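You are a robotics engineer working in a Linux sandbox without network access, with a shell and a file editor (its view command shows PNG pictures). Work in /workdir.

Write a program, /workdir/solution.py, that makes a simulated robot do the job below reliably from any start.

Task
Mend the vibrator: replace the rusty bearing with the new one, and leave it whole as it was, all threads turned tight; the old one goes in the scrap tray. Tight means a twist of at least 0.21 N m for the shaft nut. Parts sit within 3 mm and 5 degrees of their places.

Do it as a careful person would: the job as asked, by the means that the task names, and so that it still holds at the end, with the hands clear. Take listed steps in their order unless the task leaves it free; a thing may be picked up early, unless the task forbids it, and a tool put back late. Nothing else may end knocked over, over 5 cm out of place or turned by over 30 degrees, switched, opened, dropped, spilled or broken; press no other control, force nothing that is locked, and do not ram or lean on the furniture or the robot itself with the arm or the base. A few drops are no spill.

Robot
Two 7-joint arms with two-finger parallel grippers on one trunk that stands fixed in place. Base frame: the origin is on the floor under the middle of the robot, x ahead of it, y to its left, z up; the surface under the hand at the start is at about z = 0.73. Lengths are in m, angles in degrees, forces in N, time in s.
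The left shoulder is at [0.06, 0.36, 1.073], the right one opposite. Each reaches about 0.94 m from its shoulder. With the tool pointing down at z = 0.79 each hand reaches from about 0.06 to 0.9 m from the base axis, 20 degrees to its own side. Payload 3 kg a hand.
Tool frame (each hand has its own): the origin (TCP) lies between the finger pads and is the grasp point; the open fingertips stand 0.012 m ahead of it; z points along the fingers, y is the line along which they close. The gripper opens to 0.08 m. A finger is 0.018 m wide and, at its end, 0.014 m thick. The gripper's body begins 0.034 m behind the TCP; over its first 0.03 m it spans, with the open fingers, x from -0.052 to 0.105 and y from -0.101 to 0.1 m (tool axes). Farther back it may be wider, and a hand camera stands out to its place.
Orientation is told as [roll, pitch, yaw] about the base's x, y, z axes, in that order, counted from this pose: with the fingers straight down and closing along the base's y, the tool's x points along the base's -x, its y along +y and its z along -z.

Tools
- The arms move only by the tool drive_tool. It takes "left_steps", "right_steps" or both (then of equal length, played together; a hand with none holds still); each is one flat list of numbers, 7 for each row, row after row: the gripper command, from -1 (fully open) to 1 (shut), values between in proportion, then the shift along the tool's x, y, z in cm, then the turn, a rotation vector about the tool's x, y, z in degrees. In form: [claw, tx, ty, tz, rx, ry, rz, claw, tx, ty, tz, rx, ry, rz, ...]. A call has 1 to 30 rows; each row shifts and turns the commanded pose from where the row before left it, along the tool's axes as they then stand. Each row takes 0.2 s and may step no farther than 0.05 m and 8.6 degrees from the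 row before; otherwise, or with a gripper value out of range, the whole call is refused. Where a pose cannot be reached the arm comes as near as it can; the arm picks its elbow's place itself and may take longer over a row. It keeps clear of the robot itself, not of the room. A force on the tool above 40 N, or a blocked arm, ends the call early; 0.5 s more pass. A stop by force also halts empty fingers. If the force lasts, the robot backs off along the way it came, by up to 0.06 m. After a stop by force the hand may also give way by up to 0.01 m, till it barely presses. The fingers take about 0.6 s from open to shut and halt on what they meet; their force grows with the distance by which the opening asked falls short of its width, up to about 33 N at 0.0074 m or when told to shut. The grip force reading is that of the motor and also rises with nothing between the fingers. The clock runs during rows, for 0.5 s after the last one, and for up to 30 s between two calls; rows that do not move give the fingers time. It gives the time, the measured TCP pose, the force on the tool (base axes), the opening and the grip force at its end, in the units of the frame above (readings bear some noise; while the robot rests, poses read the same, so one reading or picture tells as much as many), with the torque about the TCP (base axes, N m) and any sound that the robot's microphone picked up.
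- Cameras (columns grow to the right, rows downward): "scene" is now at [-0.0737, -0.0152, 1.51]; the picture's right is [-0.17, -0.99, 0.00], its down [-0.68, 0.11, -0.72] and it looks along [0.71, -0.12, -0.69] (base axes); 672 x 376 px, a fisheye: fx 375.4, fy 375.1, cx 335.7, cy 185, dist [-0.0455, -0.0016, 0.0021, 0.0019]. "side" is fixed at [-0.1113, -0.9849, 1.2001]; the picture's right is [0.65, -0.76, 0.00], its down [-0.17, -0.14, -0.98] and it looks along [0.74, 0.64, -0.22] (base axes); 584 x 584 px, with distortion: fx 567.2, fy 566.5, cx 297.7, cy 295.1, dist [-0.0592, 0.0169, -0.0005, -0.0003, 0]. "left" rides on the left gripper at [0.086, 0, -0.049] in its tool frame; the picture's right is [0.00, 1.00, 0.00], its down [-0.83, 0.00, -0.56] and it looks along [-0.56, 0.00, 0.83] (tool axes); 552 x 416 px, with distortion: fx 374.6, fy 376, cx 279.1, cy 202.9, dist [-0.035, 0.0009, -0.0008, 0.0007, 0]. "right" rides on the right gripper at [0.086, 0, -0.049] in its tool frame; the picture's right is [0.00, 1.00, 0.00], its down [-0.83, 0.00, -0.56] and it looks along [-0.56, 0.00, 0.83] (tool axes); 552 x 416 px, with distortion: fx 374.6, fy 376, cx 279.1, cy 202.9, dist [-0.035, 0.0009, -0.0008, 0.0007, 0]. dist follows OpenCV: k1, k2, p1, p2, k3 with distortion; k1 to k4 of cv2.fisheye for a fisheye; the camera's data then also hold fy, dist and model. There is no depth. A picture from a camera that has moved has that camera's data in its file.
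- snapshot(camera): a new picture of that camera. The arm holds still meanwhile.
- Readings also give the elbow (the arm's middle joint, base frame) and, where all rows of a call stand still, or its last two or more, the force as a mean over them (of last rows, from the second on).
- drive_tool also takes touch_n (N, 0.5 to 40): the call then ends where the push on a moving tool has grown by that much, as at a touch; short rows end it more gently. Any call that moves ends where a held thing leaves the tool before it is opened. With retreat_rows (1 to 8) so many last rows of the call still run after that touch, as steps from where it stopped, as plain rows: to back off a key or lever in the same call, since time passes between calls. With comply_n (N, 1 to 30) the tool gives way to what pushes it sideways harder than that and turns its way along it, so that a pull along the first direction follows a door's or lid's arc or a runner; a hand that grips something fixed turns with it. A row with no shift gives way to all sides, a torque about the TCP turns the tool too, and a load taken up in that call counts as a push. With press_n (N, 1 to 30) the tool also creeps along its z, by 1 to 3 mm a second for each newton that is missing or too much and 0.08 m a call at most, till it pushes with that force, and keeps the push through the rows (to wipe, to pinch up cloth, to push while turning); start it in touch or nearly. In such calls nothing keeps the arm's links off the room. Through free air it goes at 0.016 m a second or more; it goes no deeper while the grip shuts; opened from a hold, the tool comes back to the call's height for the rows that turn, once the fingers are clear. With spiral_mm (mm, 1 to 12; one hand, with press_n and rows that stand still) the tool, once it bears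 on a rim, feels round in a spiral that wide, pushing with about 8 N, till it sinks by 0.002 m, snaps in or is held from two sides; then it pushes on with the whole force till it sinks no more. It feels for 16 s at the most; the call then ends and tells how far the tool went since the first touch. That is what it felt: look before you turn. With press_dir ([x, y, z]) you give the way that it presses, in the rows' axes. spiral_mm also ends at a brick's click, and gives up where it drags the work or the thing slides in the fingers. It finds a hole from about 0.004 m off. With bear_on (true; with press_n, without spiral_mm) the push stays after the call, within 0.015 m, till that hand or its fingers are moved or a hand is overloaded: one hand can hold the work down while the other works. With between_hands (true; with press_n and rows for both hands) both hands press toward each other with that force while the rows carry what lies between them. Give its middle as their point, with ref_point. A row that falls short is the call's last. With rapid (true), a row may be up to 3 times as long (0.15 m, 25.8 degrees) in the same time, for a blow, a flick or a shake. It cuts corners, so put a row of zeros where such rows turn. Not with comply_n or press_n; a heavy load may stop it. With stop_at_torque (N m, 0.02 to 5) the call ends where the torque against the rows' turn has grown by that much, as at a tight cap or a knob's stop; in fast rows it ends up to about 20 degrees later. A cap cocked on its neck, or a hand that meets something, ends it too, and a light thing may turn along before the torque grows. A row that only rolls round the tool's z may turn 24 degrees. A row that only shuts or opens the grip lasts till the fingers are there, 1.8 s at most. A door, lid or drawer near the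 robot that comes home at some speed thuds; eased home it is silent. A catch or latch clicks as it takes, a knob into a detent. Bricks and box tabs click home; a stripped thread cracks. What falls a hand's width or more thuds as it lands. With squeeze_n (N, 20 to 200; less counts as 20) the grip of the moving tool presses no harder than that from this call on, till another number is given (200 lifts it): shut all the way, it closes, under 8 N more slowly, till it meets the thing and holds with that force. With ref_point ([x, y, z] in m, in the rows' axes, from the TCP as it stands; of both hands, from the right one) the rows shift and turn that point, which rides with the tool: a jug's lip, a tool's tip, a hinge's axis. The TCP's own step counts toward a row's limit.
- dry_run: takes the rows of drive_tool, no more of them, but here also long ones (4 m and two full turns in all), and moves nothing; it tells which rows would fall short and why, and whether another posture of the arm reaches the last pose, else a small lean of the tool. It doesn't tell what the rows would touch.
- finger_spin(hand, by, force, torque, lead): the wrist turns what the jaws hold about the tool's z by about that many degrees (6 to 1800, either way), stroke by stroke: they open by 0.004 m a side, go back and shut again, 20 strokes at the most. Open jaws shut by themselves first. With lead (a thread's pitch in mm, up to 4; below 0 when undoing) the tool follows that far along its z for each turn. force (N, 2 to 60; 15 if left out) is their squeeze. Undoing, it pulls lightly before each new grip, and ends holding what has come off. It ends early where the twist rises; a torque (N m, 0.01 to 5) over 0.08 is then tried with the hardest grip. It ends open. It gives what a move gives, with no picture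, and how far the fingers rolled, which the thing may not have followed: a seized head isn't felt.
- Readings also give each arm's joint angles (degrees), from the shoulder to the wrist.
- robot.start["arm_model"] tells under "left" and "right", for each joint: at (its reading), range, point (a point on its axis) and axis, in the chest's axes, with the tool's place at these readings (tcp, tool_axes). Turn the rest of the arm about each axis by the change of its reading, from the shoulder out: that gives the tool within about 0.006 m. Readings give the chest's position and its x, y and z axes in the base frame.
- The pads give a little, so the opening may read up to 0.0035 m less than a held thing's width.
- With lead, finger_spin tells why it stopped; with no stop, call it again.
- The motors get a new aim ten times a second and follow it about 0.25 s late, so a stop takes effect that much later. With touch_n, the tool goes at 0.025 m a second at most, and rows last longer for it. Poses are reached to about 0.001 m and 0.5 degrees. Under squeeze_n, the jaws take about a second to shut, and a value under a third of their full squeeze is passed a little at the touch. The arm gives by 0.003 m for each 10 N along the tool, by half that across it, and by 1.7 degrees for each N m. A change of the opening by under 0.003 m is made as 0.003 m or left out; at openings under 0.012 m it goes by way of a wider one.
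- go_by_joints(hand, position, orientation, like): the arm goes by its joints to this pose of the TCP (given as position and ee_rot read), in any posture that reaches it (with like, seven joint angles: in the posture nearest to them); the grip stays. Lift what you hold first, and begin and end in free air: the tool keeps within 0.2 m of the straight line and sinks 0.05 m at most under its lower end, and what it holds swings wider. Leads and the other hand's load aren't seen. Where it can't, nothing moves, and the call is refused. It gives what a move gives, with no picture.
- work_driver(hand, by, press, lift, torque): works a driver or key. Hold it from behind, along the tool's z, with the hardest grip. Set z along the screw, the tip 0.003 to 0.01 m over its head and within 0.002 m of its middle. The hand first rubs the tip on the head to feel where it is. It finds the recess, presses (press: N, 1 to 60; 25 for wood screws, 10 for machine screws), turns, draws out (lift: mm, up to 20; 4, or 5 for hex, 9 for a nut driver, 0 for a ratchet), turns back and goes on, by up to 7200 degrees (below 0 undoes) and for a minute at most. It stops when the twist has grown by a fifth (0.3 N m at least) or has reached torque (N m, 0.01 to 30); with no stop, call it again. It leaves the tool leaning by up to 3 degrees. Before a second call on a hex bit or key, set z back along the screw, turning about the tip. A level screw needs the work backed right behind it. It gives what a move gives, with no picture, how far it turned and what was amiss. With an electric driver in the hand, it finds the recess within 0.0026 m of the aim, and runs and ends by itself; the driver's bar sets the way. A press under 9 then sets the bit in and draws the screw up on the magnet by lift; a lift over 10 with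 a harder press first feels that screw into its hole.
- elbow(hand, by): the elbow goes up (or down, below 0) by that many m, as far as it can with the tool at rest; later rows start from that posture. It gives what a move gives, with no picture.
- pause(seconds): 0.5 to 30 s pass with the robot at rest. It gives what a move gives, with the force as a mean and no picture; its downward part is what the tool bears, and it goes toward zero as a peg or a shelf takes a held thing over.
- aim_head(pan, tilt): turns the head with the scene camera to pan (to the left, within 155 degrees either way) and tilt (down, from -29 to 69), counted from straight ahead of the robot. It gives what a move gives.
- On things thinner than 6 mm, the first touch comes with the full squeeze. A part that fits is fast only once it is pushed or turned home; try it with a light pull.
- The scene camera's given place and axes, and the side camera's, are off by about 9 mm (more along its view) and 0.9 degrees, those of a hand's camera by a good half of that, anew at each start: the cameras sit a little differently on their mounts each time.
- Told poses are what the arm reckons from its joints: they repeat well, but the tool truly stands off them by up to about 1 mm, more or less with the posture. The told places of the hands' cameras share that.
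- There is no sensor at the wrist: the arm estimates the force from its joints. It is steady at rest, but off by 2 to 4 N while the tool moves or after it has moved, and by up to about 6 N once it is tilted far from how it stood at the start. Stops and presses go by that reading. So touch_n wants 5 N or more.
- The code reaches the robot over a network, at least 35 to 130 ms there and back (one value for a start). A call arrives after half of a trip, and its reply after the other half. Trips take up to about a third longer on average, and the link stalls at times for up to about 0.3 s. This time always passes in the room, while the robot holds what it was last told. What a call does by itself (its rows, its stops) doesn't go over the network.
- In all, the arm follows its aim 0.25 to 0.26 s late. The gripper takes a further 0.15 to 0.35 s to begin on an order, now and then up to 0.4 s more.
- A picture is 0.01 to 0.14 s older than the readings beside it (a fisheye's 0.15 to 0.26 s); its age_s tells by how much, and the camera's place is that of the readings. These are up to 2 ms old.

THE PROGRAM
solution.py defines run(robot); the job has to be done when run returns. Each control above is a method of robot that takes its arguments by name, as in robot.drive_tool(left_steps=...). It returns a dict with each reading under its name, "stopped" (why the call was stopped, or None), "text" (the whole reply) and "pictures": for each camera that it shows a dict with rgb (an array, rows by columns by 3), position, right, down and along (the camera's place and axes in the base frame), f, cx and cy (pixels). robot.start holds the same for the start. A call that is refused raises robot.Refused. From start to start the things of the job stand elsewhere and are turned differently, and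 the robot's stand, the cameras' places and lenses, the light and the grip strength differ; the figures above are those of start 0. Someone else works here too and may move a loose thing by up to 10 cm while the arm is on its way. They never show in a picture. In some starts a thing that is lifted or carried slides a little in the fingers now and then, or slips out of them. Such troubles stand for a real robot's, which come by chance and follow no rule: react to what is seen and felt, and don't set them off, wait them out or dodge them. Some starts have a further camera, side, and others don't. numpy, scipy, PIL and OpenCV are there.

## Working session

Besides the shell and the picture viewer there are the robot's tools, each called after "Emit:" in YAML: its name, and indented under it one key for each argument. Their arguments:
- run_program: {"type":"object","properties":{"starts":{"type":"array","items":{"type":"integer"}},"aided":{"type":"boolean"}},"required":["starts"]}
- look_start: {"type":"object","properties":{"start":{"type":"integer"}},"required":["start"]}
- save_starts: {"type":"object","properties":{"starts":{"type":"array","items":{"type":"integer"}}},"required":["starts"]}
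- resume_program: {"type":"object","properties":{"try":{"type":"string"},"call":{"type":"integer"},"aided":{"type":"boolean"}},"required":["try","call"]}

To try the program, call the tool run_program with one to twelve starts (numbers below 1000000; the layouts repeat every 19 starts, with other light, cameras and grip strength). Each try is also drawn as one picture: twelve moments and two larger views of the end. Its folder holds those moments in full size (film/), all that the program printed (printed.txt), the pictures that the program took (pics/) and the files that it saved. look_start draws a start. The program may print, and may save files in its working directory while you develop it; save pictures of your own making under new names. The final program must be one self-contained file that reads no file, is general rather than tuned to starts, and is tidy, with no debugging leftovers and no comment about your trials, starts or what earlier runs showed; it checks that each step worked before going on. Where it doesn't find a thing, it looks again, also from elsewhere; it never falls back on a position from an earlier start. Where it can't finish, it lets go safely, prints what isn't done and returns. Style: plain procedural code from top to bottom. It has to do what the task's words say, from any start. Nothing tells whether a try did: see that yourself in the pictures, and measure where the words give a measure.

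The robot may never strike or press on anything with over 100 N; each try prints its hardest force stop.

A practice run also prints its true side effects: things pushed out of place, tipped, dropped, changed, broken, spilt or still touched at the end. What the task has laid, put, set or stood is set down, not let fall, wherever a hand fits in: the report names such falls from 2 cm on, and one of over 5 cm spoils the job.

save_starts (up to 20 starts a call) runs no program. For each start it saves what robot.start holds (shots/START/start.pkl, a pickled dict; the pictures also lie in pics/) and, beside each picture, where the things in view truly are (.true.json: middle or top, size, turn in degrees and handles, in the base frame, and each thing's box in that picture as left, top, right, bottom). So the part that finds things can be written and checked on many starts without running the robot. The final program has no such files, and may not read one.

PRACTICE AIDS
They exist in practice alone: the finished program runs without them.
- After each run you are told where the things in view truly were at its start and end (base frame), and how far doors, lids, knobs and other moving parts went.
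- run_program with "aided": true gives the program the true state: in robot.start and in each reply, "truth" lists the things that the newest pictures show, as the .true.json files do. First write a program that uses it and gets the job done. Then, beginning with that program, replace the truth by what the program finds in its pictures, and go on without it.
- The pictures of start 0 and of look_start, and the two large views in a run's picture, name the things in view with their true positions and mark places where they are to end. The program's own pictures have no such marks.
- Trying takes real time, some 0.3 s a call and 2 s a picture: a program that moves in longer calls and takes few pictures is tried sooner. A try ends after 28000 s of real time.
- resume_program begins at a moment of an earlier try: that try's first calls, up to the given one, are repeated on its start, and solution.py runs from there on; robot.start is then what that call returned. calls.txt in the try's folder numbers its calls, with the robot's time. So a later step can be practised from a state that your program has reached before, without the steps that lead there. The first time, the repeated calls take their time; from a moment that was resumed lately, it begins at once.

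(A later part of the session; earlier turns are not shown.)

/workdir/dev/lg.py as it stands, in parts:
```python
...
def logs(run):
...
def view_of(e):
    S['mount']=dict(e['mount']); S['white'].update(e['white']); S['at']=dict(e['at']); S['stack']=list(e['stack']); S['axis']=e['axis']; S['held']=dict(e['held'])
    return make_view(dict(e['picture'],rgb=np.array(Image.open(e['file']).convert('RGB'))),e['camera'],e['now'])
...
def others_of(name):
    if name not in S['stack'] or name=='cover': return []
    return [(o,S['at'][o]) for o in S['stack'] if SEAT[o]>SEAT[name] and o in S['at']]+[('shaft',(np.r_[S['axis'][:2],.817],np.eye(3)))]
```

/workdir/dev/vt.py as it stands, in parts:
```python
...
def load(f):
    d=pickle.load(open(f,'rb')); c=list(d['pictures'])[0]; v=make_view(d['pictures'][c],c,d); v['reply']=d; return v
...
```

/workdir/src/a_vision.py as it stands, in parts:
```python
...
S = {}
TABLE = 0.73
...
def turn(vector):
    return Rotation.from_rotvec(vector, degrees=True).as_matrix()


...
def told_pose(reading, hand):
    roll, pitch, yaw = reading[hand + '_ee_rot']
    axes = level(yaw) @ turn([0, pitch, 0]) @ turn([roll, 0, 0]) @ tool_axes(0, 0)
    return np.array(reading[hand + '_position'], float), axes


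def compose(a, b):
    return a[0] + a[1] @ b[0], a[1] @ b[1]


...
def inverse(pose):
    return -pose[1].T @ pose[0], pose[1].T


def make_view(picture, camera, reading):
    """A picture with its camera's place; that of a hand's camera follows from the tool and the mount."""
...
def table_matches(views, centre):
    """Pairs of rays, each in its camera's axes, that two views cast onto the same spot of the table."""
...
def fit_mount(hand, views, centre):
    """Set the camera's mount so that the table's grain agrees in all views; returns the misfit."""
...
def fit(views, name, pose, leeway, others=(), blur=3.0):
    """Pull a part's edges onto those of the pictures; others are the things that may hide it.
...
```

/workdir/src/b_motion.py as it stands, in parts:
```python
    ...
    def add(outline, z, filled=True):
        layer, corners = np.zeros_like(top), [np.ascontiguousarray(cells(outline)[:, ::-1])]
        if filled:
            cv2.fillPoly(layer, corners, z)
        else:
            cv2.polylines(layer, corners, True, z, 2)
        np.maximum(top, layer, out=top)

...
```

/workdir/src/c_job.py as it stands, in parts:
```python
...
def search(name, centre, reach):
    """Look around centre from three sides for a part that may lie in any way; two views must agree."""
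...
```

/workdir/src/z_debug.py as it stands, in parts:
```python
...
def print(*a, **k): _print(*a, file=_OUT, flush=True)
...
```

```bash
cd /workdir && cat > dev/zz.py <<'EOF'
import sys,glob,re
import numpy as np
SEAT = {'cover': 810, 'nut': 873, 'upper weight': 861, 'lower weight': 849, 'spacer': 837,'old bearing': 817}
for pat in sys.argv[1:]:
  for d in sorted(glob.glob(f'/workdir/runs/{pat}*')):
    T=open(d+'/trace.txt').read().split('\n'); out=[]; tb=[]; prev=''; seen=set()
    for l in T:
        if l.startswith('#'): prev=l
        m=re.match(r'\s+find (.*?) \[(.*?)\] yaw \S+ tilt (\S+) q (\S+)',l)
        if m and 'NONE' not in l:
            p=[float(x) for x in m[2].split(',')]
            if 'look<lift_off' in prev and m[1] not in seen and m[1] in SEAT: seen.add(m[1]); out.append(round(p[2]-SEAT[m[1]],1))
            if 'look<set_down' in prev and p[2]<740: tb.append(round(p[2]-730,1))
    print(d.split('/')[-1],out,tb[:6],[l.split()[2] for l in T if l.startswith('      mount')])
EOF
python dev/zz.py 024 027 029 030 031
```

```text
024_start116 [0.1, -0.2, -0.5, -0.6, 0.4, -0.5] [-0.5, -0.1, -1.0, -0.8, 0.0, -0.4] ['0.10', '0.21']
024_start119 [-0.4, -0.5, -0.7, -0.8, 0.1, -1.1] [-0.4, -0.1, -1.2, -0.9, -0.2, -0.3] ['0.18', '0.07']
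024_start120 [1.1, 0.6, 0.9, 0.7, 1.3, 1.0] [0.7, 0.9, 0.4, 0.0, 0.7, 0.9] ['0.15', '0.15']
024_start124 [-0.9, -0.9, -1.4, -0.4, 0.1, -1.6] [-0.9, -0.3, -1.2, -1.3, -0.2, -1.0] ['0.16', '0.26']
024_start125 [0.7, 0.4, 0.1, 0.4, 1.0, 0.2] [0.2, 0.4, -0.3, -0.4, 0.2, 0.2] ['0.12', '0.09']
024_start126 [0.2, -0.3, -0.4, -0.8, 0.4, -0.5] [-0.1, -0.3, -0.7, -0.6, 0.0, -0.4] ['0.13', '0.13']
024_start127 [-0.3, -0.4, -0.4, -0.6, 0.0, -0.6] [-0.2, -0.2, -0.8, -0.7, -0.4, -0.3] ['0.14', '0.15']
024_start128 [-0.5, -0.8, -1.3, -0.7, -0.1, -1.0] [-0.8, -0.6, -1.2, -1.2, 0.0, -0.8] ['0.07', '0.18']
024_start129 [-0.6, -0.9, -1.0, -1.1, -0.1, -0.9] [-0.9, -0.9, -1.3, -1.1, -0.4, -0.7] ['0.10', '0.15']
024_start130 [0.1, -0.1, -0.2, -0.4, 0.2, -0.6] [-0.4, 0.1, -0.7, -0.7, 0.0, -0.4] ['0.11', '0.12']
024_start131 [-1.2, -1.0, -1.3, -1.3, -0.6, -1.4] [-1.1, -0.9, -0.9, -1.5, -1.5, -0.5] ['0.10']
024_start132 [-0.3, -0.6, -0.7, -0.6, 0.0, -1.1] [-0.8, 0.2, -0.9, -0.7, -0.2, -0.9] ['0.17', '0.22']
027_start119 [-0.4, -0.9, -1.1] [-0.8, -0.7] ['0.15']
027_start126 [0.0, -0.5, -0.7, -0.6, 0.2, -0.4] [-0.3, -0.3, -0.6, -0.9, 0.3, -0.1] ['0.19', '0.11']
027_start128 [-0.5, -0.5, -1.1, -0.4, -0.1, -0.9] [-0.9, -0.4, -1.2, -1.3, -0.2, -0.6] ['0.10', '0.12']
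027_start131 [-1.1, -1.5, -1.4, -1.3, -0.7, -1.4] [-1.1, -1.0, -1.2, -1.5, -0.7, -0.9] ['0.12']
027_start133 [0.0, -0.1, 0.0, -0.2, 0.6, -0.4] [-0.1, 0.1, -0.6, -0.4, 0.1, -0.2] ['0.15', '0.15']
027_start134 [0.8, 0.6, 0.5, 0.2, 1.2, 0.1] [0.4, 0.4, 0.0, 0.0, 1.1, 0.9] ['0.13', '0.12']
027_start135 [0.9, 0.4, 0.5, 0.3, 1.1, 0.3] [0.6, 0.4, -0.1, 0.1, 0.0, 0.3] ['0.09', '0.11']
027_start136 [0.7, 0.5, 0.4, 0.7, 1.4, 0.0] [0.1, 0.4, -0.1, -0.2, 0.7, 0.4] ['0.16', '0.11']
027_start137 [-0.5, -0.8, -0.6, -0.8, -0.4, -1.0] [-0.7, -0.3, -1.1, -0.9, -0.4, -0.9] ['0.22', '0.16']
027_start140 [1.4, 1.1, 0.7, 0.5, 1.6, 0.9] [1.0, 0.6, 0.2, 0.1, 0.6, 1.1] ['0.21', '0.14']
027_start141 [0.5, 0.0, 0.0, -0.1, 0.8, 0.0] [0.4, 0.1, -0.4, -0.2, 0.4, 0.1] ['0.08', '0.13']
027_start150 [-0.5, -0.7, -0.8, -0.4, 0.6, -0.7] [-0.5, -0.7, -1.1, -0.7, 0.4, 0.1] ['0.15']
029_start138 [-0.2, -0.4, -0.4, -0.5, 0.5, -0.8] [-0.5, -0.3, -0.9, -0.8, -0.1, -0.3] ['0.12', '0.10']
029_start142 [-0.3, -0.4, -0.7, -0.6, 0.1, -0.8] [-0.5, -0.4, -0.9, -0.8, -0.3, -0.4] ['0.09', '0.10']
029_start143 [-1.1, -1.7, -1.4, -1.4, -0.3, -1.7] [-1.4, -0.8, -1.4, -1.6, -0.8, -1.3] ['0.14', '0.12']
029_start144 [0.3, 0.0, 0.0, -0.3, 0.5, -0.2] [0.0, 0.5, -0.4, -0.5, 0.2, -0.2] ['0.07', '0.11']
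029_start145 [-0.8, -1.0, -0.9, -1.2, 0.3, -0.9] [-1.1, -0.8, -1.6, -1.3, -0.9, -0.8] ['0.11', '0.14']
029_start146 [-1.1, -1.3, -1.6, -1.7, -0.5, -1.3] [-0.9, -0.7, -1.7, -2.0, -0.9, -1.1] ['0.21', '0.17']
029_start147 [-0.1, -0.6, -0.3, -0.7, 0.4, -0.8] [-0.4, 0.0, -0.7, -0.6, -0.2, -0.6] ['0.15', '0.19']
029_start148 [-0.6, -1.1, -1.1, -1.2, -0.2, -1.0] [-0.9, -1.0, -1.4, -1.3, -0.6, -0.9] ['0.10', '0.09']
029_start149 [0.2, -0.1, -0.1, -0.2, 0.5, -0.3] [-0.4, -0.4, -0.9, -1.4, 0.0, -0.3] ['0.11', '0.08']
029_start151 [0.0, -0.4, -0.6, -0.3, 0.6, -0.8] [-0.1, -0.4, -0.6, -0.7, -1.0, 0.0] ['0.21', '0.14']
029_start152 [0.4, 0.3, 0.2, 0.5, 0.9, -0.1] [0.3, 0.5, -0.1, -0.1, 0.8, 0.2] ['0.09', '0.07']
029_start153 [-0.7, -1.0, -1.1, -1.3, 0.1, -1.2] [-1.0, -0.4, -1.1, -1.3, -0.8, -1.2] ['0.10', '0.16']
030_start160 [0.1, 0.0, -0.2, -0.3, 0.5, -0.3] [-0.1, 0.2, -0.5, -0.2, -0.2, 0.2] ['0.13', '0.17']
030_start161 [0.2, 0.0, 0.2, 0.6, 0.7, -0.4] [-0.1, 0.0, -0.7, -0.2, 0.8, 0.2] ['0.10', '0.17']
030_start169 [-1.3, -1.3, -1.4, -1.3, -0.5, -1.8] [-1.3, -1.1, -1.6, -1.8, -0.7, -1.4] ['0.31']
031_start171 [-3.2, -3.5, -3.1] [-3.5, -3.1, -3.4] ['0.53']
031_start173 [0.3] [] ['0.16']
031_start175 [-0.4, -0.9, -0.9, -0.6, 0.0, -1.3] [-0.8, -0.7, -1.1, -1.1, -0.1, -0.6] ['0.12', '0.10']
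031_start176 [0.2, -0.1, -0.1, 0.0, 0.4, -0.4] [0.0, 0.0, -0.4, -0.4, -0.2, -0.1] ['0.17', '0.10']
031_start181 [-0.2] [] ['0.15', '0.09']
031_start188 [-0.3, -0.5, -1.1, -0.5, 0.7, -0.9] [-0.9, -1.1, -0.6, -1.3, -1.1, 0.0] ['0.12', '0.07']
```

```bash
cd /workdir && cat dev/lg.py; ls runs/031_start171/pics | head -20
```

```text
exec(open('/workdir/dev/vt.py').read())
import glob,os
def logs(run):
    d=f'/workdir/runs/{run}'
    L=pickle.load(open(d+'/log.pkl','rb'))
    P=sorted(p for p in glob.glob(d+'/pics/*.png') if not os.path.basename(p).startswith('000_'))
    P=sorted(P,key=lambda p:int(os.path.basename(p).split('_')[0]))
    assert len(P)>=len(L),(len(P),len(L))
    P=P[-len(L):] if len(P)>len(L) else P
    for e,p in zip(L,P):
        assert e['camera'] in p,(e['camera'],p)
        e['file']=p
    return {e['n']:e for e in L}
def view_of(e):
    S['mount']=dict(e['mount']); S['white'].update(e['white']); S['at']=dict(e['at']); S['stack']=list(e['stack']); S['axis']=e['axis']; S['held']=dict(e['held'])
    return make_view(dict(e['picture'],rgb=np.array(Image.open(e['file']).convert('RGB'))),e['camera'],e['now'])
SEAT={'cover': 0.080, 'nut': 0.143, 'upper weight': 0.131, 'lower weight': 0.119, 'spacer': 0.107,'old bearing': 0.087, 'new bearing': 0.087}
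def others_of(name):
    if name not in S['stack'] or name=='cover': return []
    return [(o,S['at'][o]) for o in S['stack'] if SEAT[o]>SEAT[name] and o in S['at']]+[('shaft',(np.r_[S['axis'][:2],.817],np.eye(3)))]
000_left.json
000_left.png
000_right.json
000_right.png
000_scene.json
000_scene.png
000_side.json
000_side.png
006_scene.json
006_scene.png
008_right.json
008_right.png
011_right.json
011_right.png
013_right.json
013_right.png
016_right.json
016_right.png
018_right.json
018_right.png
```

```bash
cd /workdir && cat dev/vt.py | head -30; cat > dev/cal.py <<'EOF'
exec(open('/workdir/dev/lg.py').read())
import sys
def cal_views(run):
    L=logs(run); es=[e for e in L.values() if e['who'][:2]==['look','use']]
    for k in range(0,len(es),6):
        six=es[k:k+6]; hand=six[0]['camera']; S['mount']={}; 
        S['mount']={h:m for h,m in six[0]['mount'].items()}
        views=[make_view(dict(e['picture'],rgb=np.array(Image.open(e['file']).convert('RGB'))),hand,e['now']) for e in six]
        p,R=views[0]['tool']; centre=p+R@(np.array([0.086, 0, -0.049]) + 0.3 * np.array([-0.56, 0, 0.83])); centre[2]=TABLE
        yield hand,views,centre
if __name__=='__main__':
  for run in sys.argv[1:]:
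    for hand,views,centre in cal_views(run):
        told=S['mount'][hand]
        for it in range(3):
            pairs=table_matches(views,centre); 
            from collections import Counter
            print(run,hand,len(pairs),sorted(Counter((int(a[0]),int(b[0])) for a,b in pairs).items()))
            r=fit_mount(hand,views,centre); d=compose(inverse(told),S['mount'][hand])
            print('   ',round(r*1000,2),(d[0]*1000).round(1),Rotation.from_matrix(d[1]).as_rotvec(degrees=True).round(2))
EOF
python dev/cal.py 031_start171 030_start169 031_start173
python - <<'EOF'
from PIL import Image
import glob
P=sorted(glob.glob('/workdir/runs/031_start171/pics/0*_right.png'))[1:7]
im=Image.new('RGB',(552*3,416*2))
for i,p in enumerate(P): im.paste(Image.open(p),(552*(i%3),416*(i//3)))
im.save('/workdir/pics/cal171.png')
EOF
```

```text
import sys,pickle,time,numpy as np,cv2
from PIL import Image
np.set_printoptions(precision=4, suppress=True, linewidth=170)
exec(open('/workdir/src/a_vision.py').read())
S['mount']={}
S['white']={c:np.float32([140,140,136]) for c in ('left','right','scene')}
def load(f):
    d=pickle.load(open(f,'rb')); c=list(d['pictures'])[0]; v=make_view(d['pictures'][c],c,d); v['reply']=d; return v
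def draw(v,items,sc=2,crop=None):
    im=cv2.resize(v['rgb'],None,fx=sc,fy=sc,interpolation=cv2.INTER_CUBIC).copy()
    cs,_=cv2.findContours(cv2.resize((v['free']<.5).astype(np.uint8),None,fx=sc,fy=sc),cv2.RETR_LIST,cv2.CHAIN_APPROX_NONE); cv2.drawContours(im,cs,-1,(255,0,255),1)
    for name,pose in items:
        P=edges_of(name,pose,v['eye'])[0]; P=P[~hidden(P,v['eye'],name,pose)]
        for u in project(v,P): cv2.circle(im,tuple(int(k) for k in np.round(((u+.5)*sc-.5)*16)),12,(0,255,0),-1,cv2.LINE_AA,4)
    return im
def sheet(ims,cols,out='/tmp/m.png'):
    h=max(i.shape[0] for i in ims); w=max(i.shape[1] for i in ims)
    W=np.zeros((h*((len(ims)+cols-1)//cols),w*cols,3),np.uint8)
    for i,im in enumerate(ims): W[h*(i//cols):h*(i//cols)+im.shape[0],w*(i%cols):w*(i%cols)+im.shape[1]]=im
    Image.fromarray(W).save(out)
def zoom(v,name,pose,px=480):
    u=project(v,pose[0]+PARTS[name]['points']@pose[1].T); lo=np.clip(u.min(0),0,[552,416]); hi=np.clip(u.max(0),0,[552,416]); c=(lo+hi)/2; sc=px/((hi-lo).max()+16)
    M=np.array([[sc,0,px/2-c[0]*sc],[0,sc,px/2-c[1]*sc]]); im=cv2.warpAffine(v['rgb'],M,(px,px),flags=cv2.INTER_CUBIC)
    fm=cv2.warpAffine((v['free']<.5).astype(np.uint8),M,(px,px)); cs,_=cv2.findContours(fm,cv2.RETR_LIST,cv2.CHAIN_APPROX_NONE); cv2.drawContours(im,cs,-1,(255,0,255),1)
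    P=edges_of(name,pose,v['eye'])[0]; P=P[~hidden(P,v['eye'],name,pose)]
    for q in project(v,P): cv2.circle(im,tuple(int(k) for k in np.round((M[:,:2]@q+M[:,2])*16)),14,(0,255,0),-1,cv2.LINE_AA,4)
    return im
031_start171 right 762 [((0, 1), 59), ((0, 2), 53), ((0, 3), 58), ((0, 4), 43), ((0, 5), 102), ((1, 2), 39), ((1, 3), 36), ((1, 4), 40), ((1, 5), 59), ((2, 3), 42), ((2, 4), 35), ((2, 5), 54), ((3, 4), 35), ((3, 5), 63), ((4, 5), 44)]
    0.52 [ 3.2 -6.2  6.8] [ 0.37  0.21 -0.24]
031_start171 right 690 [((0, 1), 49), ((0, 2), 49), ((0, 3), 55), ((0, 4), 40), ((0, 5), 101), ((1, 2), 35), ((1, 3), 33), ((1, 4), 36), ((1, 5), 49), ((2, 3), 37), ((2, 4), 29), ((2, 5), 48), ((3, 4), 31), ((3, 5), 58), ((4, 5), 40)]
    0.51 [ 3.2 -6.2  6.8] [ 0.37  0.21 -0.25]
031_start171 right 690 [((0, 1), 49), ((0, 2), 49), ((0, 3), 55), ((0, 4), 40), ((0, 5), 101), ((1, 2), 35), ((1, 3), 33), ((1, 4), 36), ((1, 5), 49), ((2, 3), 37), ((2, 4), 29), ((2, 5), 48), ((3, 4), 31), ((3, 5), 58), ((4, 5), 40)]
    0.51 [ 3.2 -6.2  6.7] [ 0.37  0.21 -0.26]
030_start169 left 732 [((0, 1), 57), ((0, 2), 55), ((0, 3), 57), ((0, 4), 42), ((0, 5), 97), ((1, 2), 39), ((1, 3), 34), ((1, 4), 36), ((1, 5), 51), ((2, 3), 40), ((2, 4), 30), ((2, 5), 55), ((3, 4), 33), ((3, 5), 63), ((4, 5), 43)]
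    0.31 [ 1.6 -1.7 11.3] [-0.13  0.12  0.43]
030_start169 left 641 [((0, 1), 49), ((0, 2), 49), ((0, 3), 48), ((0, 4), 36), ((0, 5), 95), ((1, 2), 32), ((1, 3), 28), ((1, 4), 32), ((1, 5), 46), ((2, 3), 34), ((2, 4), 28), ((2, 5), 48), ((3, 4), 26), ((3, 5), 53), ((4, 5), 37)]
    0.3 [ 1.6 -1.7 11.3] [-0.13  0.12  0.43]
030_start169 left 640 [((0, 1), 49), ((0, 2), 49), ((0, 3), 48), ((0, 4), 36), ((0, 5), 95), ((1, 2), 32), ((1, 3), 28), ((1, 4), 32), ((1, 5), 46), ((2, 3), 34), ((2, 4), 28), ((2, 5), 48), ((3, 4), 26), ((3, 5), 52), ((4, 5), 37)]
    0.3 [ 1.6 -1.7 11.3] [-0.13  0.12  0.43]
031_start173 right 770 [((0, 1), 57), ((0, 2), 57), ((0, 3), 60), ((0, 4), 44), ((0, 5), 104), ((1, 2), 39), ((1, 3), 37), ((1, 4), 40), ((1, 5), 56), ((2, 3), 44), ((2, 4), 34), ((2, 5), 57), ((3, 4), 34), ((3, 5), 63), ((4, 5), 44)]
    0.16 [-3.9 -1.9  3.9] [ 0.2  -0.01  0.57]
031_start173 right 755 [((0, 1), 58), ((0, 2), 56), ((0, 3), 59), ((0, 4), 43), ((0, 5), 99), ((1, 2), 39), ((1, 3), 35), ((1, 4), 39), ((1, 5), 56), ((2, 3), 44), ((2, 4), 34), ((2, 5), 55), ((3, 4), 33), ((3, 5), 62), ((4, 5), 43)]
    0.16 [-3.9 -1.9  3.9] [ 0.2  -0.01  0.57]
031_start173 right 755 [((0, 1), 58), ((0, 2), 56), ((0, 3), 59), ((0, 4), 43), ((0, 5), 99), ((1, 2), 39), ((1, 3), 35), ((1, 4), 39), ((1, 5), 56), ((2, 3), 44), ((2, 4), 34), ((2, 5), 55), ((3, 4), 33), ((3, 5), 62), ((4, 5), 43)]
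    0.16 [-3.9 -1.9  3.9] [ 0.2  -0.01  0.57]
```

View /workdir/pics/cal171.png

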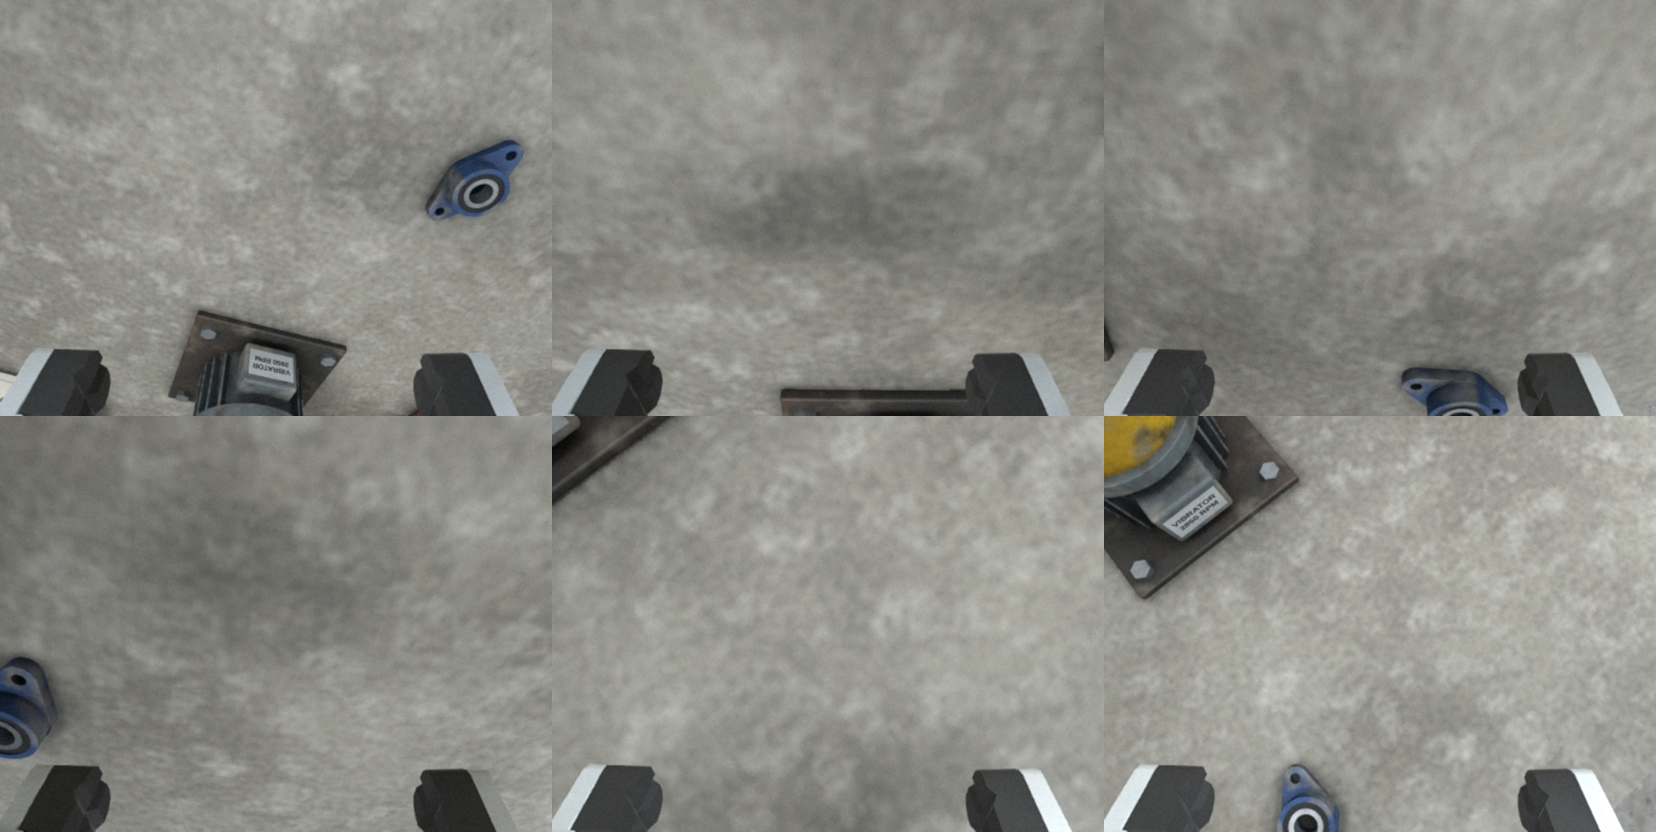

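```bash
cd /workdir && cat > dev/cal2.py <<'EOF'
__name__='x'
exec(open('/workdir/dev/cal.py').read())
def analyse(run):
    for hand,views,centre in cal_views(run):
        told=S['mount'][hand]; fit_mount(hand,views,centre)
        pairs=table_matches(views,centre); index=pairs[...,0].astype(int)
        places=np.array([v['tool'][0] for v in views]); axes=np.array([v['tool'][1] for v in views])
        def go(sig_z, sig_p, sig_r):
            def misfit(x):
                offset,turned=compose(told,(x[:3]/1000,turn(x[3:6])))
                d=x[7:].reshape(6,6); A=turn(d[:,3:])@axes
                eye=(places+d[:,:3]/1000+A@offset)[index]
                ray=np.einsum('npab,npb->npa',(A@turned)[index],pairs[...,1:])
                spot=eye+ray*(TABLE+x[6]/1000-eye[...,2:])/ray[...,2:]
                return np.r_[(spot[:,0]-spot[:,1])[:,:2].ravel()*1000, x[:7]/[5,5,8,.5,.5,.5,sig_z],(d/([sig_p]*3+[sig_r]*3)).ravel()]
            s=least_squares(misfit,np.zeros(43),loss='soft_l1',f_scale=0.6)
            return s.x,np.median(np.abs(s.fun[:2*len(pairs)]))
        for sig in ((0.3,1e-3,1e-4),(0.02,1e-3,1e-4),(0.02,0.3,0.05)):
            x,r=go(*sig); print(run,hand,sig,f'{r:.2f}',x[:7].round(2))
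        print(x[7:].reshape(6,6).round(2)); print([v['age_s'] for v in views])
        break
for run in sys.argv[1:]: analyse(run)
EOF
python dev/cal2.py 031_start171 030_start169 031_start173 029_start146
```

```text
031_start171 right (0.3, 0.001, 0.0001) 0.57 [ 3.51 -5.99  6.61  0.39  0.15 -0.06 -2.89]
031_start171 right (0.02, 0.001, 0.0001) 0.53 [ 3.6  -5.49  6.13  0.45  0.16 -0.04 -2.28]
031_start171 right (0.02, 0.3, 0.05) 0.06 [ 4.48 -4.42  4.52  0.52  0.05 -0.52 -0.  ]
[[ 0.13  0.33 -0.13 -0.01  0.    0.09]
 [-0.16 -0.27  0.   -0.3   0.01  0.05]
 [-0.31  0.36 -0.06  0.02  0.02  0.01]
 [-0.53 -0.46  0.09 -0.04  0.47 -0.01]
 [ 1.65  0.01  0.73 -0.   -0.03 -0.02]
 [ 0.36 -0.01  0.38  0.   -0.05 -0.04]]
[0.021, 0.03, 0.029, 0.038, 0.024, 0.033]
030_start169 left (0.3, 0.001, 0.0001) 0.31 [ 1.58 -1.63 11.25 -0.12  0.13  0.37 -0.63]
030_start169 left (0.02, 0.001, 0.0001) 0.31 [ 1.58 -1.32 10.67 -0.08  0.12  0.39 -0.21]
030_start169 left (0.02, 0.3, 0.05) 0.07 [ 1.2  -1.27 10.88 -0.09  0.21  0.37 -0.  ]
[[-0.13 -0.37 -0.02 -0.01  0.04 -0.01]
 [ 0.04  0.17  0.11  0.    0.02 -0.  ]
 [-0.   -0.02 -0.06 -0.02  0.    0.01]
 [-0.1   0.    0.12  0.01  0.14  0.02]
 [ 0.4   0.21  0.22  0.01 -0.01 -0.01]
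 [-0.01 -0.09 -0.33 -0.01 -0.   -0.01]]
[0.053, 0.048, 0.024, 0.02, 0.039, 0.034]
031_start173 right (0.3, 0.001, 0.0001) 0.16 [-3.91 -1.86  3.95  0.2  -0.01  0.56  0.4 ]
031_start173 right (0.02, 0.001, 0.0001) 0.18 [-3.89 -2.06  4.3   0.18 -0.02  0.56  0.13]
031_start173 right (0.02, 0.3, 0.05) 0.05 [-3.81 -2.29  4.32  0.12 -0.04  0.48  0.  ]
[[-0.01  0.07 -0.09  0.01  0.   -0.01]
 [-0.01 -0.12  0.   -0.03  0.01  0.05]
 [-0.02 -0.06  0.11  0.01  0.02 -0.04]
 [ 0.08 -0.1  -0.19 -0.01 -0.01 -0.  ]
 [-0.14  0.35 -0.08  0.01  0.01  0.03]
 [ 0.08  0.02  0.09 -0.   -0.02 -0.01]]
[0.023, 0.023, 0.031, 0.028, 0.025, 0.038]
029_start146 right (0.3, 0.001, 0.0001) 0.24 [ 0.12  7.8   5.29  0.1   0.26 -0.51 -0.48]
029_start146 right (0.02, 0.001, 0.0001) 0.27 [ 0.11  8.11  4.76  0.14  0.27 -0.52 -0.11]
029_start146 right (0.02, 0.3, 0.05) 0.08 [ 0.47  7.93  5.26  0.1   0.18 -0.46 -0.  ]
[[ 0.29 -0.   -0.39 -0.02  0.01 -0.  ]
 [-0.1   0.07  0.01 -0.03  0.01  0.06]
 [-0.07 -0.05  0.05  0.02  0.04 -0.01]
 [-0.16 -0.    0.14 -0.01  0.01 -0.01]
 [ 0.27  0.24  0.11  0.   -0.    0.03]
 [-0.03 -0.37 -0.01 -0.02 -0.   -0.06]]
[0.014, 0.031, 0.042, 0.026, 0.03, 0.024]
```

```bash
cd /workdir && cat > dev/cal3.py <<'EOF'
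exec(open('/workdir/dev/lg.py').read())
for run in sys.argv[1:]:
    L=logs(run); es=[e for e in L.values() if e['who'][:2]==['look','use']][:6]
    T=open(f'/workdir/runs/{run}/trace.txt').read().split('\n')
    for e in es:
        h=e['camera']; t=told_pose(e['now'],h); P=e['picture']; u,_,v=np.linalg.svd(np.array([P['right'],P['down'],P['along']]).T)
        m=compose(inverse(t),(np.array(P['position']),u@v))
        print(e['n'],e['now']['time_s'],e['now'][h+'_position'],e['now'][h+'_ee_rot'],(m[0]*1000).round(2),Rotation.from_matrix(m[1]).as_rotvec(degrees=True).round(2),e['now'][h+'_joint angles'])
        print('    ',[l for l in T if l.startswith(f"#{e['n']-1} ")][0][:120])
EOF
python dev/cal3.py 031_start171 029_start152; cat runs/031_start171/calls.txt | head -20
```

```text
7 13.5 [0.4352, -0.2279, 0.9304] [-0.2, -0.2, 19.4] [ 85.63   0.36 -49.1 ] [-26.81 -26.85  87.07] [11.4, -11.8, 8.5, 155.7, 2.7, 35.8, -1.9]
     #6 [14] follow<follow<travel<use r n=15  p [0.4352, -0.2279, 0.9304] e [-0.2, -0.2, 19.4] F [0.7, 0.2, 0.7] Mz -0.17 o 0
9 15.1 [0.503, -0.2008, 0.8212] [0.1, 0.1, -0.7] [ 85.8    0.64 -49.45] [-26.78 -26.89  87.05] [11.6, 15.8, 7.4, 142.6, -5.1, 21.9, 24.1]
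     #8 [15] follow<follow<move<use r n=5  p [0.503, -0.2008, 0.8212] e [0.1, 0.1, -0.7] F [0.4, 1.0, 0.8] Mz -0.11 o 0.0799 
11 18.5 [0.5141, -0.2093, 0.8222] [0.1, 0.0, 99.6] [ 85.32  -0.09 -48.9 ] [-26.69 -26.82  87.05] [-8.5, 18.2, 24.2, 140.7, -18.6, 23.7, -67.9]
     #10 [18] follow<follow<move<use r n=14  p [0.5141, -0.2093, 0.8222] e [0.1, 0.0, 99.6] F [0.1, 0.0, 1.3] Mz -0.13 o 0.07
13 21.7 [0.5269, -0.1974, 0.83] [0.3, 0.2, -170.8] [ 86.27  -0.28 -49.2 ] [-26.75 -26.74  87.08] [-24.8, 23.0, 40.4, 136.9, -32.3, 28.9, -147.0]
     #12 [22] follow<follow<move<use r n=13  p [0.5269, -0.1974, 0.83] e [0.3, 0.2, -170.8] F [0.3, -0.4, 0.0] Mz -0.19 o 0.0
15 24.9 [0.4693, -0.1637, 0.8149] [0.2, 42.1, 139.4] [ 86.08  -0.5  -49.18] [-26.72 -26.72  87.09] [19.1, 18.0, 15.3, 142.2, -84.1, 45.1, -30.5]
     #14 [25] follow<follow<move<use r n=13  p [0.4693, -0.1637, 0.8149] e [0.2, 42.1, 139.4] F [2.8, 1.5, -1.0] Mz -0.45 o 0
17 26.5 [0.4572, -0.1523, 0.9334] [0.1, 42.2, 139.4] [ 85.95  -0.47 -49.22] [-26.68 -26.77  87.04] [19.3, -2.8, 18.8, 147.8, -63.6, 46.3, -50.6]
     #16 [26] follow<follow<move<use r n=5  p [0.4572, -0.1523, 0.9334] e [0.1, 42.2, 139.4] F [2.8, 0.9, -2.2] Mz -0.28 o 0.
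7 14.2 [0.4345, -0.2312, 0.9303] [0.1, -0.2, 18.9] [ 86.19   0.69 -49.  ] [-26.81 -26.79  86.95] [12.7, -12.1, 6.6, 156.1, 2.5, 35.8, -1.8]
     #6 [14] follow<travel<use<survey r n=14  p [0.4345, -0.2312, 0.9303] e [0.1, -0.2, 18.9] F [-0.2, 1.2, -0.2] Mz -0.01 o 
9 16.1 [0.5029, -0.204, 0.822] [0.1, 0.0, -1.1] [ 86.53   0.93 -49.5 ] [-26.79 -26.8   86.99] [12.9, 15.5, 5.8, 143.0, -4.1, 21.6, 23.4]
     #8 [16] follow<move<use<survey r n=5  p [0.5029, -0.204, 0.822] e [0.1, 0.0, -1.1] F [0.1, 1.1, 0.4] Mz 0.07 o 0.08 g 0.
11 19.5 [0.5131, -0.2136, 0.8222] [-0.1, -0.1, 99.1] [ 85.36   0.13 -49.35] [-26.82 -26.8   87.1 ] [-7.5, 17.7, 22.8, 141.3, -17.2, 23.1, -68.8]
     #10 [20] follow<move<use<survey r n=14  p [0.5131, -0.2136, 0.8222] e [-0.1, -0.1, 99.1] F [0.4, 1.1, 0.0] Mz -0.02 o 0.
13 22.8 [0.5261, -0.2019, 0.8309] [-0.1, 0.0, -170.8] [ 85.72  -0.79 -49.1 ] [-26.8  -26.8   87.06] [-24.5, 22.3, 39.6, 137.4, -30.4, 28.5, -148.9]
     #12 [23] follow<move<use<survey r n=13  p [0.5261, -0.2019, 0.8309] e [-0.1, 0.0, -170.8] F [-0.1, 2.1, 0.1] Mz 0.01 o 0
15 26.0 [0.4691, -0.1675, 0.8154] [-0.2, 42.2, 138.8] [ 85.68  -0.3  -49.74] [-26.81 -26.9   86.95] [21.0, 17.4, 12.9, 142.6, -84.2, 44.2, -30.1]
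     #14 [26] follow<move<use<survey r n=13  p [0.4691, -0.1675, 0.8154] e [-0.2, 42.2, 138.8] F [-0.6, 1.4, 0.7] Mz -0.08 o 
17 27.7 [0.4562, -0.1559, 0.9337] [-0.2, 42.1, 138.9] [ 85.79  -0.3  -49.58] [-26.81 -26.82  87.01] [21.4, -3.2, 16.3, 148.3, -63.6, 46.1, -50.4]
     #16 [28] follow<move<use<survey r n=5  p [0.4562, -0.1559, 0.9337] e [-0.2, 42.1, 138.9] F [0.9, 1.5, -0.1] Mz -0.25 o 0
1 3.2 s drive_tool
2 6.9 s drive_tool
3 8.1 s aim_head
4 9.2 s pause
5 9.2 s snapshot
6 13.5 s drive_tool
7 13.5 s snapshot
8 15.1 s drive_tool
9 15.2 s snapshot
10 18.5 s drive_tool
11 18.6 s snapshot
12 21.7 s drive_tool
13 21.8 s snapshot
14 24.9 s drive_tool
15 25.0 s snapshot
16 26.5 s drive_tool
17 26.6 s snapshot
18 32.4 s drive_tool
19 32.5 s snapshot
20 32.8 s snapshot
```

```bash
cd /workdir && cat > dev/cal4.py <<'EOF'
__name__='x'
exec(open('/workdir/dev/cal.py').read())
import re
VAR={'old':None,'a':(0.02,0.3,0.05,'soft_l1'),'b':(0.3,0.3,0.05,'soft_l1'),'c':(0.3,0.3,0.15,'soft_l1'),'d':(0.1,0.15,0.05,'cauchy'),'e':(0.3,0.3,0.05,'cauchy'),'f':(0.1,0.5,0.1,'cauchy')}
def analyse(run):
    L=logs(run); T=open(f'/workdir/runs/{run}/trace.txt').read()
    axis=[float(x) for x in re.search(r'T weight cover \[(.*?)\]',T)[1].split(',')][:2]
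    hand,views,centre=next(cal_views(run))
    told=S['mount'][hand]; fit_mount(hand,views,centre); old=S['mount'][hand]
    pairs=table_matches(views,centre); index=pairs[...,0].astype(int)
    places=np.array([v['tool'][0] for v in views]); axes=np.array([v['tool'][1] for v in views])
    def go(sig_z, sig_p, sig_r,loss):
        def misfit(x):
            offset,turned=compose(told,(x[:3]/1000,turn(x[3:6])))
            d=x[7:].reshape(6,6); A=turn(d[:,3:])@axes
            eye=(places+d[:,:3]/1000+A@offset)[index]
            ray=np.einsum('npab,npb->npa',(A@turned)[index],pairs[...,1:])
            spot=eye+ray*(TABLE+x[6]/1000-eye[...,2:])/ray[...,2:]
            return np.r_[(spot[:,0]-spot[:,1])[:,:2].ravel()*1000, x[:7]/[5,5,8,.5,.5,.5,sig_z]*0.3,0.3*(d/([sig_p]*3+[sig_r]*3)).ravel()]
        d=compose(inverse(told),old)
        s=least_squares(misfit,np.r_[d[0]*1000,Rotation.from_matrix(d[1]).as_rotvec(degrees=True),np.zeros(37)],loss=loss,f_scale=0.6)
        return compose(told,(s.x[:3]/1000,turn(s.x[3:6])))
    mounts={k:old if v is None else go(*v) for k,v in VAR.items()}
    out={k:[] for k in VAR}; done=set()
    for e in L.values():
        if e['who'][:2]==['look','lift_off'] and e['finds'] and e['finds'][0][2] is not None and e['finds'][0][0] not in done:
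            name,_,pose=e['finds'][0]; done.add(name)
            for k,m in mounts.items():
                v=view_of(dict(e,mount={hand:m}))
                p,q=fit([v],name,pose,[3,3,4,0,0,4],others_of(name))
                out[k].append((name,(p[0]-np.r_[axis,TABLE+SEAT[name]])*1000))
    return out
res={}
for pat in sys.argv[2:]:
    for d in sorted(glob.glob(f'/workdir/runs/{pat}*')):
        run=d.split('/')[-1]; res[run]=analyse(run)
        print(run,{k:np.mean([e for n,e in v],0).round(1).tolist() for k,v in res[run].items()},flush=True)
pickle.dump(res,open(sys.argv[1],'wb'))
EOF
(OMP_NUM_THREADS=1 python dev/cal4.py /tmp/c1.pkl 031 030 029 > /tmp/c1.txt 2>&1 &) ; OMP_NUM_THREADS=1 python dev/cal4.py /tmp/c2.pkl 024 027 > /tmp/c2.txt 2>&1; sleep 5; head -8 /tmp/c1.txt; python - <<'EOF'
import pickle,numpy as np
R={**pickle.load(open('/tmp/c1.pkl','rb')),**pickle.load(open('/tmp/c2.pkl','rb'))}
for k in next(iter(R.values())):
    E=np.array([e for r in R.values() for n,e in r[k]]); print(k,E.mean(0).round(2),E.std(0).round(2),np.abs(E).max(0).round(2))
EOF
```

```text
031_start171 {'old': [0.7, 0.1, -3.3], 'a': [0.3, 1.0, -1.0], 'b': [0.4, 1.0, -1.5], 'c': [0.5, 1.0, -1.5], 'd': [0.4, 0.8, -1.7], 'e': [0.4, 1.0, -1.4], 'f': [0.5, 1.1, -1.2]}
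031_start173 {'old': [0.0, 0.0, 0.3], 'a': [0.1, 0.1, -0.3], 'b': [0.1, 0.1, -0.2], 'c': [0.1, 0.1, -0.1], 'd': [0.0, 0.0, -0.1], 'e': [0.1, 0.1, -0.2], 'f': [0.2, 0.0, -0.4]}
031_start175 {'old': [-0.2, -0.1, -0.7], 'a': [-0.2, 0.0, -0.4], 'b': [-0.2, 0.0, -0.4], 'c': [-0.2, 0.0, -0.4], 'd': [-0.2, 0.0, -0.4], 'e': [-0.2, 0.0, -0.4], 'f': [-0.2, 0.0, -0.5]}
031_start176 {'old': [-0.0, 0.4, -0.0], 'a': [0.2, 0.6, -1.1], 'b': [0.2, 0.6, -1.0], 'c': [0.2, 0.6, -1.1], 'd': [0.1, 0.4, -0.4], 'e': [0.1, 0.4, -0.5], 'f': [0.2, 0.5, -1.0]}
031_start181 {'old': [-0.4, 0.2, -0.2], 'a': [-0.6, 0.4, 0.0], 'b': [-0.6, 0.4, -0.0], 'c': [-0.6, 0.4, 0.0], 'd': [-0.7, 0.3, 0.1], 'e': [-0.6, 0.4, 0.0], 'f': [-0.6, 0.4, -0.0]}
031_start188 {'old': [-0.2, -0.4, -0.4], 'a': [0.2, -0.8, -1.6], 'b': [0.2, -0.8, -1.6], 'c': [0.2, -0.8, -1.6], 'd': [-0.2, -0.5, -0.2], 'e': [-0.2, -0.5, -0.4], 'f': [-0.0, -0.6, -0.8]}
030_start160 {'old': [-0.3, 0.3, -0.0], 'a': [-0.2, 0.4, -0.6], 'b': [-0.2, 0.4, -0.6], 'c': [-0.2, 0.4, -0.6], 'd': [-0.3, 0.3, -0.3], 'e': [-0.2, 0.3, -0.4], 'f': [-0.2, 0.4, -0.7]}
030_start161 {'old': [0.2, 0.9, 0.2], 'a': [0.0, 0.9, 0.4], 'b': [0.1, 0.9, 0.4], 'c': [0.1, 1.0, 0.4], 'd': [0.1, 1.0, 0.4], 'e': [0.1, 0.9, 0.4], 'f': [0.1, 1.0, 0.4]}
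old [-0.14  0.39 -0.35] [0.4  0.59 0.78] [1.43 1.98 3.54]
a [-0.07  0.4  -0.78] [0.59 0.9  1.15] [ 5.91  7.35 11.  ]
b [-0.08  0.4  -0.72] [0.59 0.92 0.98] [6.09 7.49 9.07]
c [-0.08  0.4  -0.72] [0.6  0.93 0.99] [6.01 7.61 9.11]
d [-0.16  0.39 -0.37] [0.38 0.6  0.51] [1.21 2.02 1.95]
e [-0.15  0.41 -0.45] [0.38 0.62 0.52] [1.23 2.04 1.74]
f [-0.09  0.43 -0.68] [0.4  0.68 0.56] [1.23 2.21 2.5 ]
```

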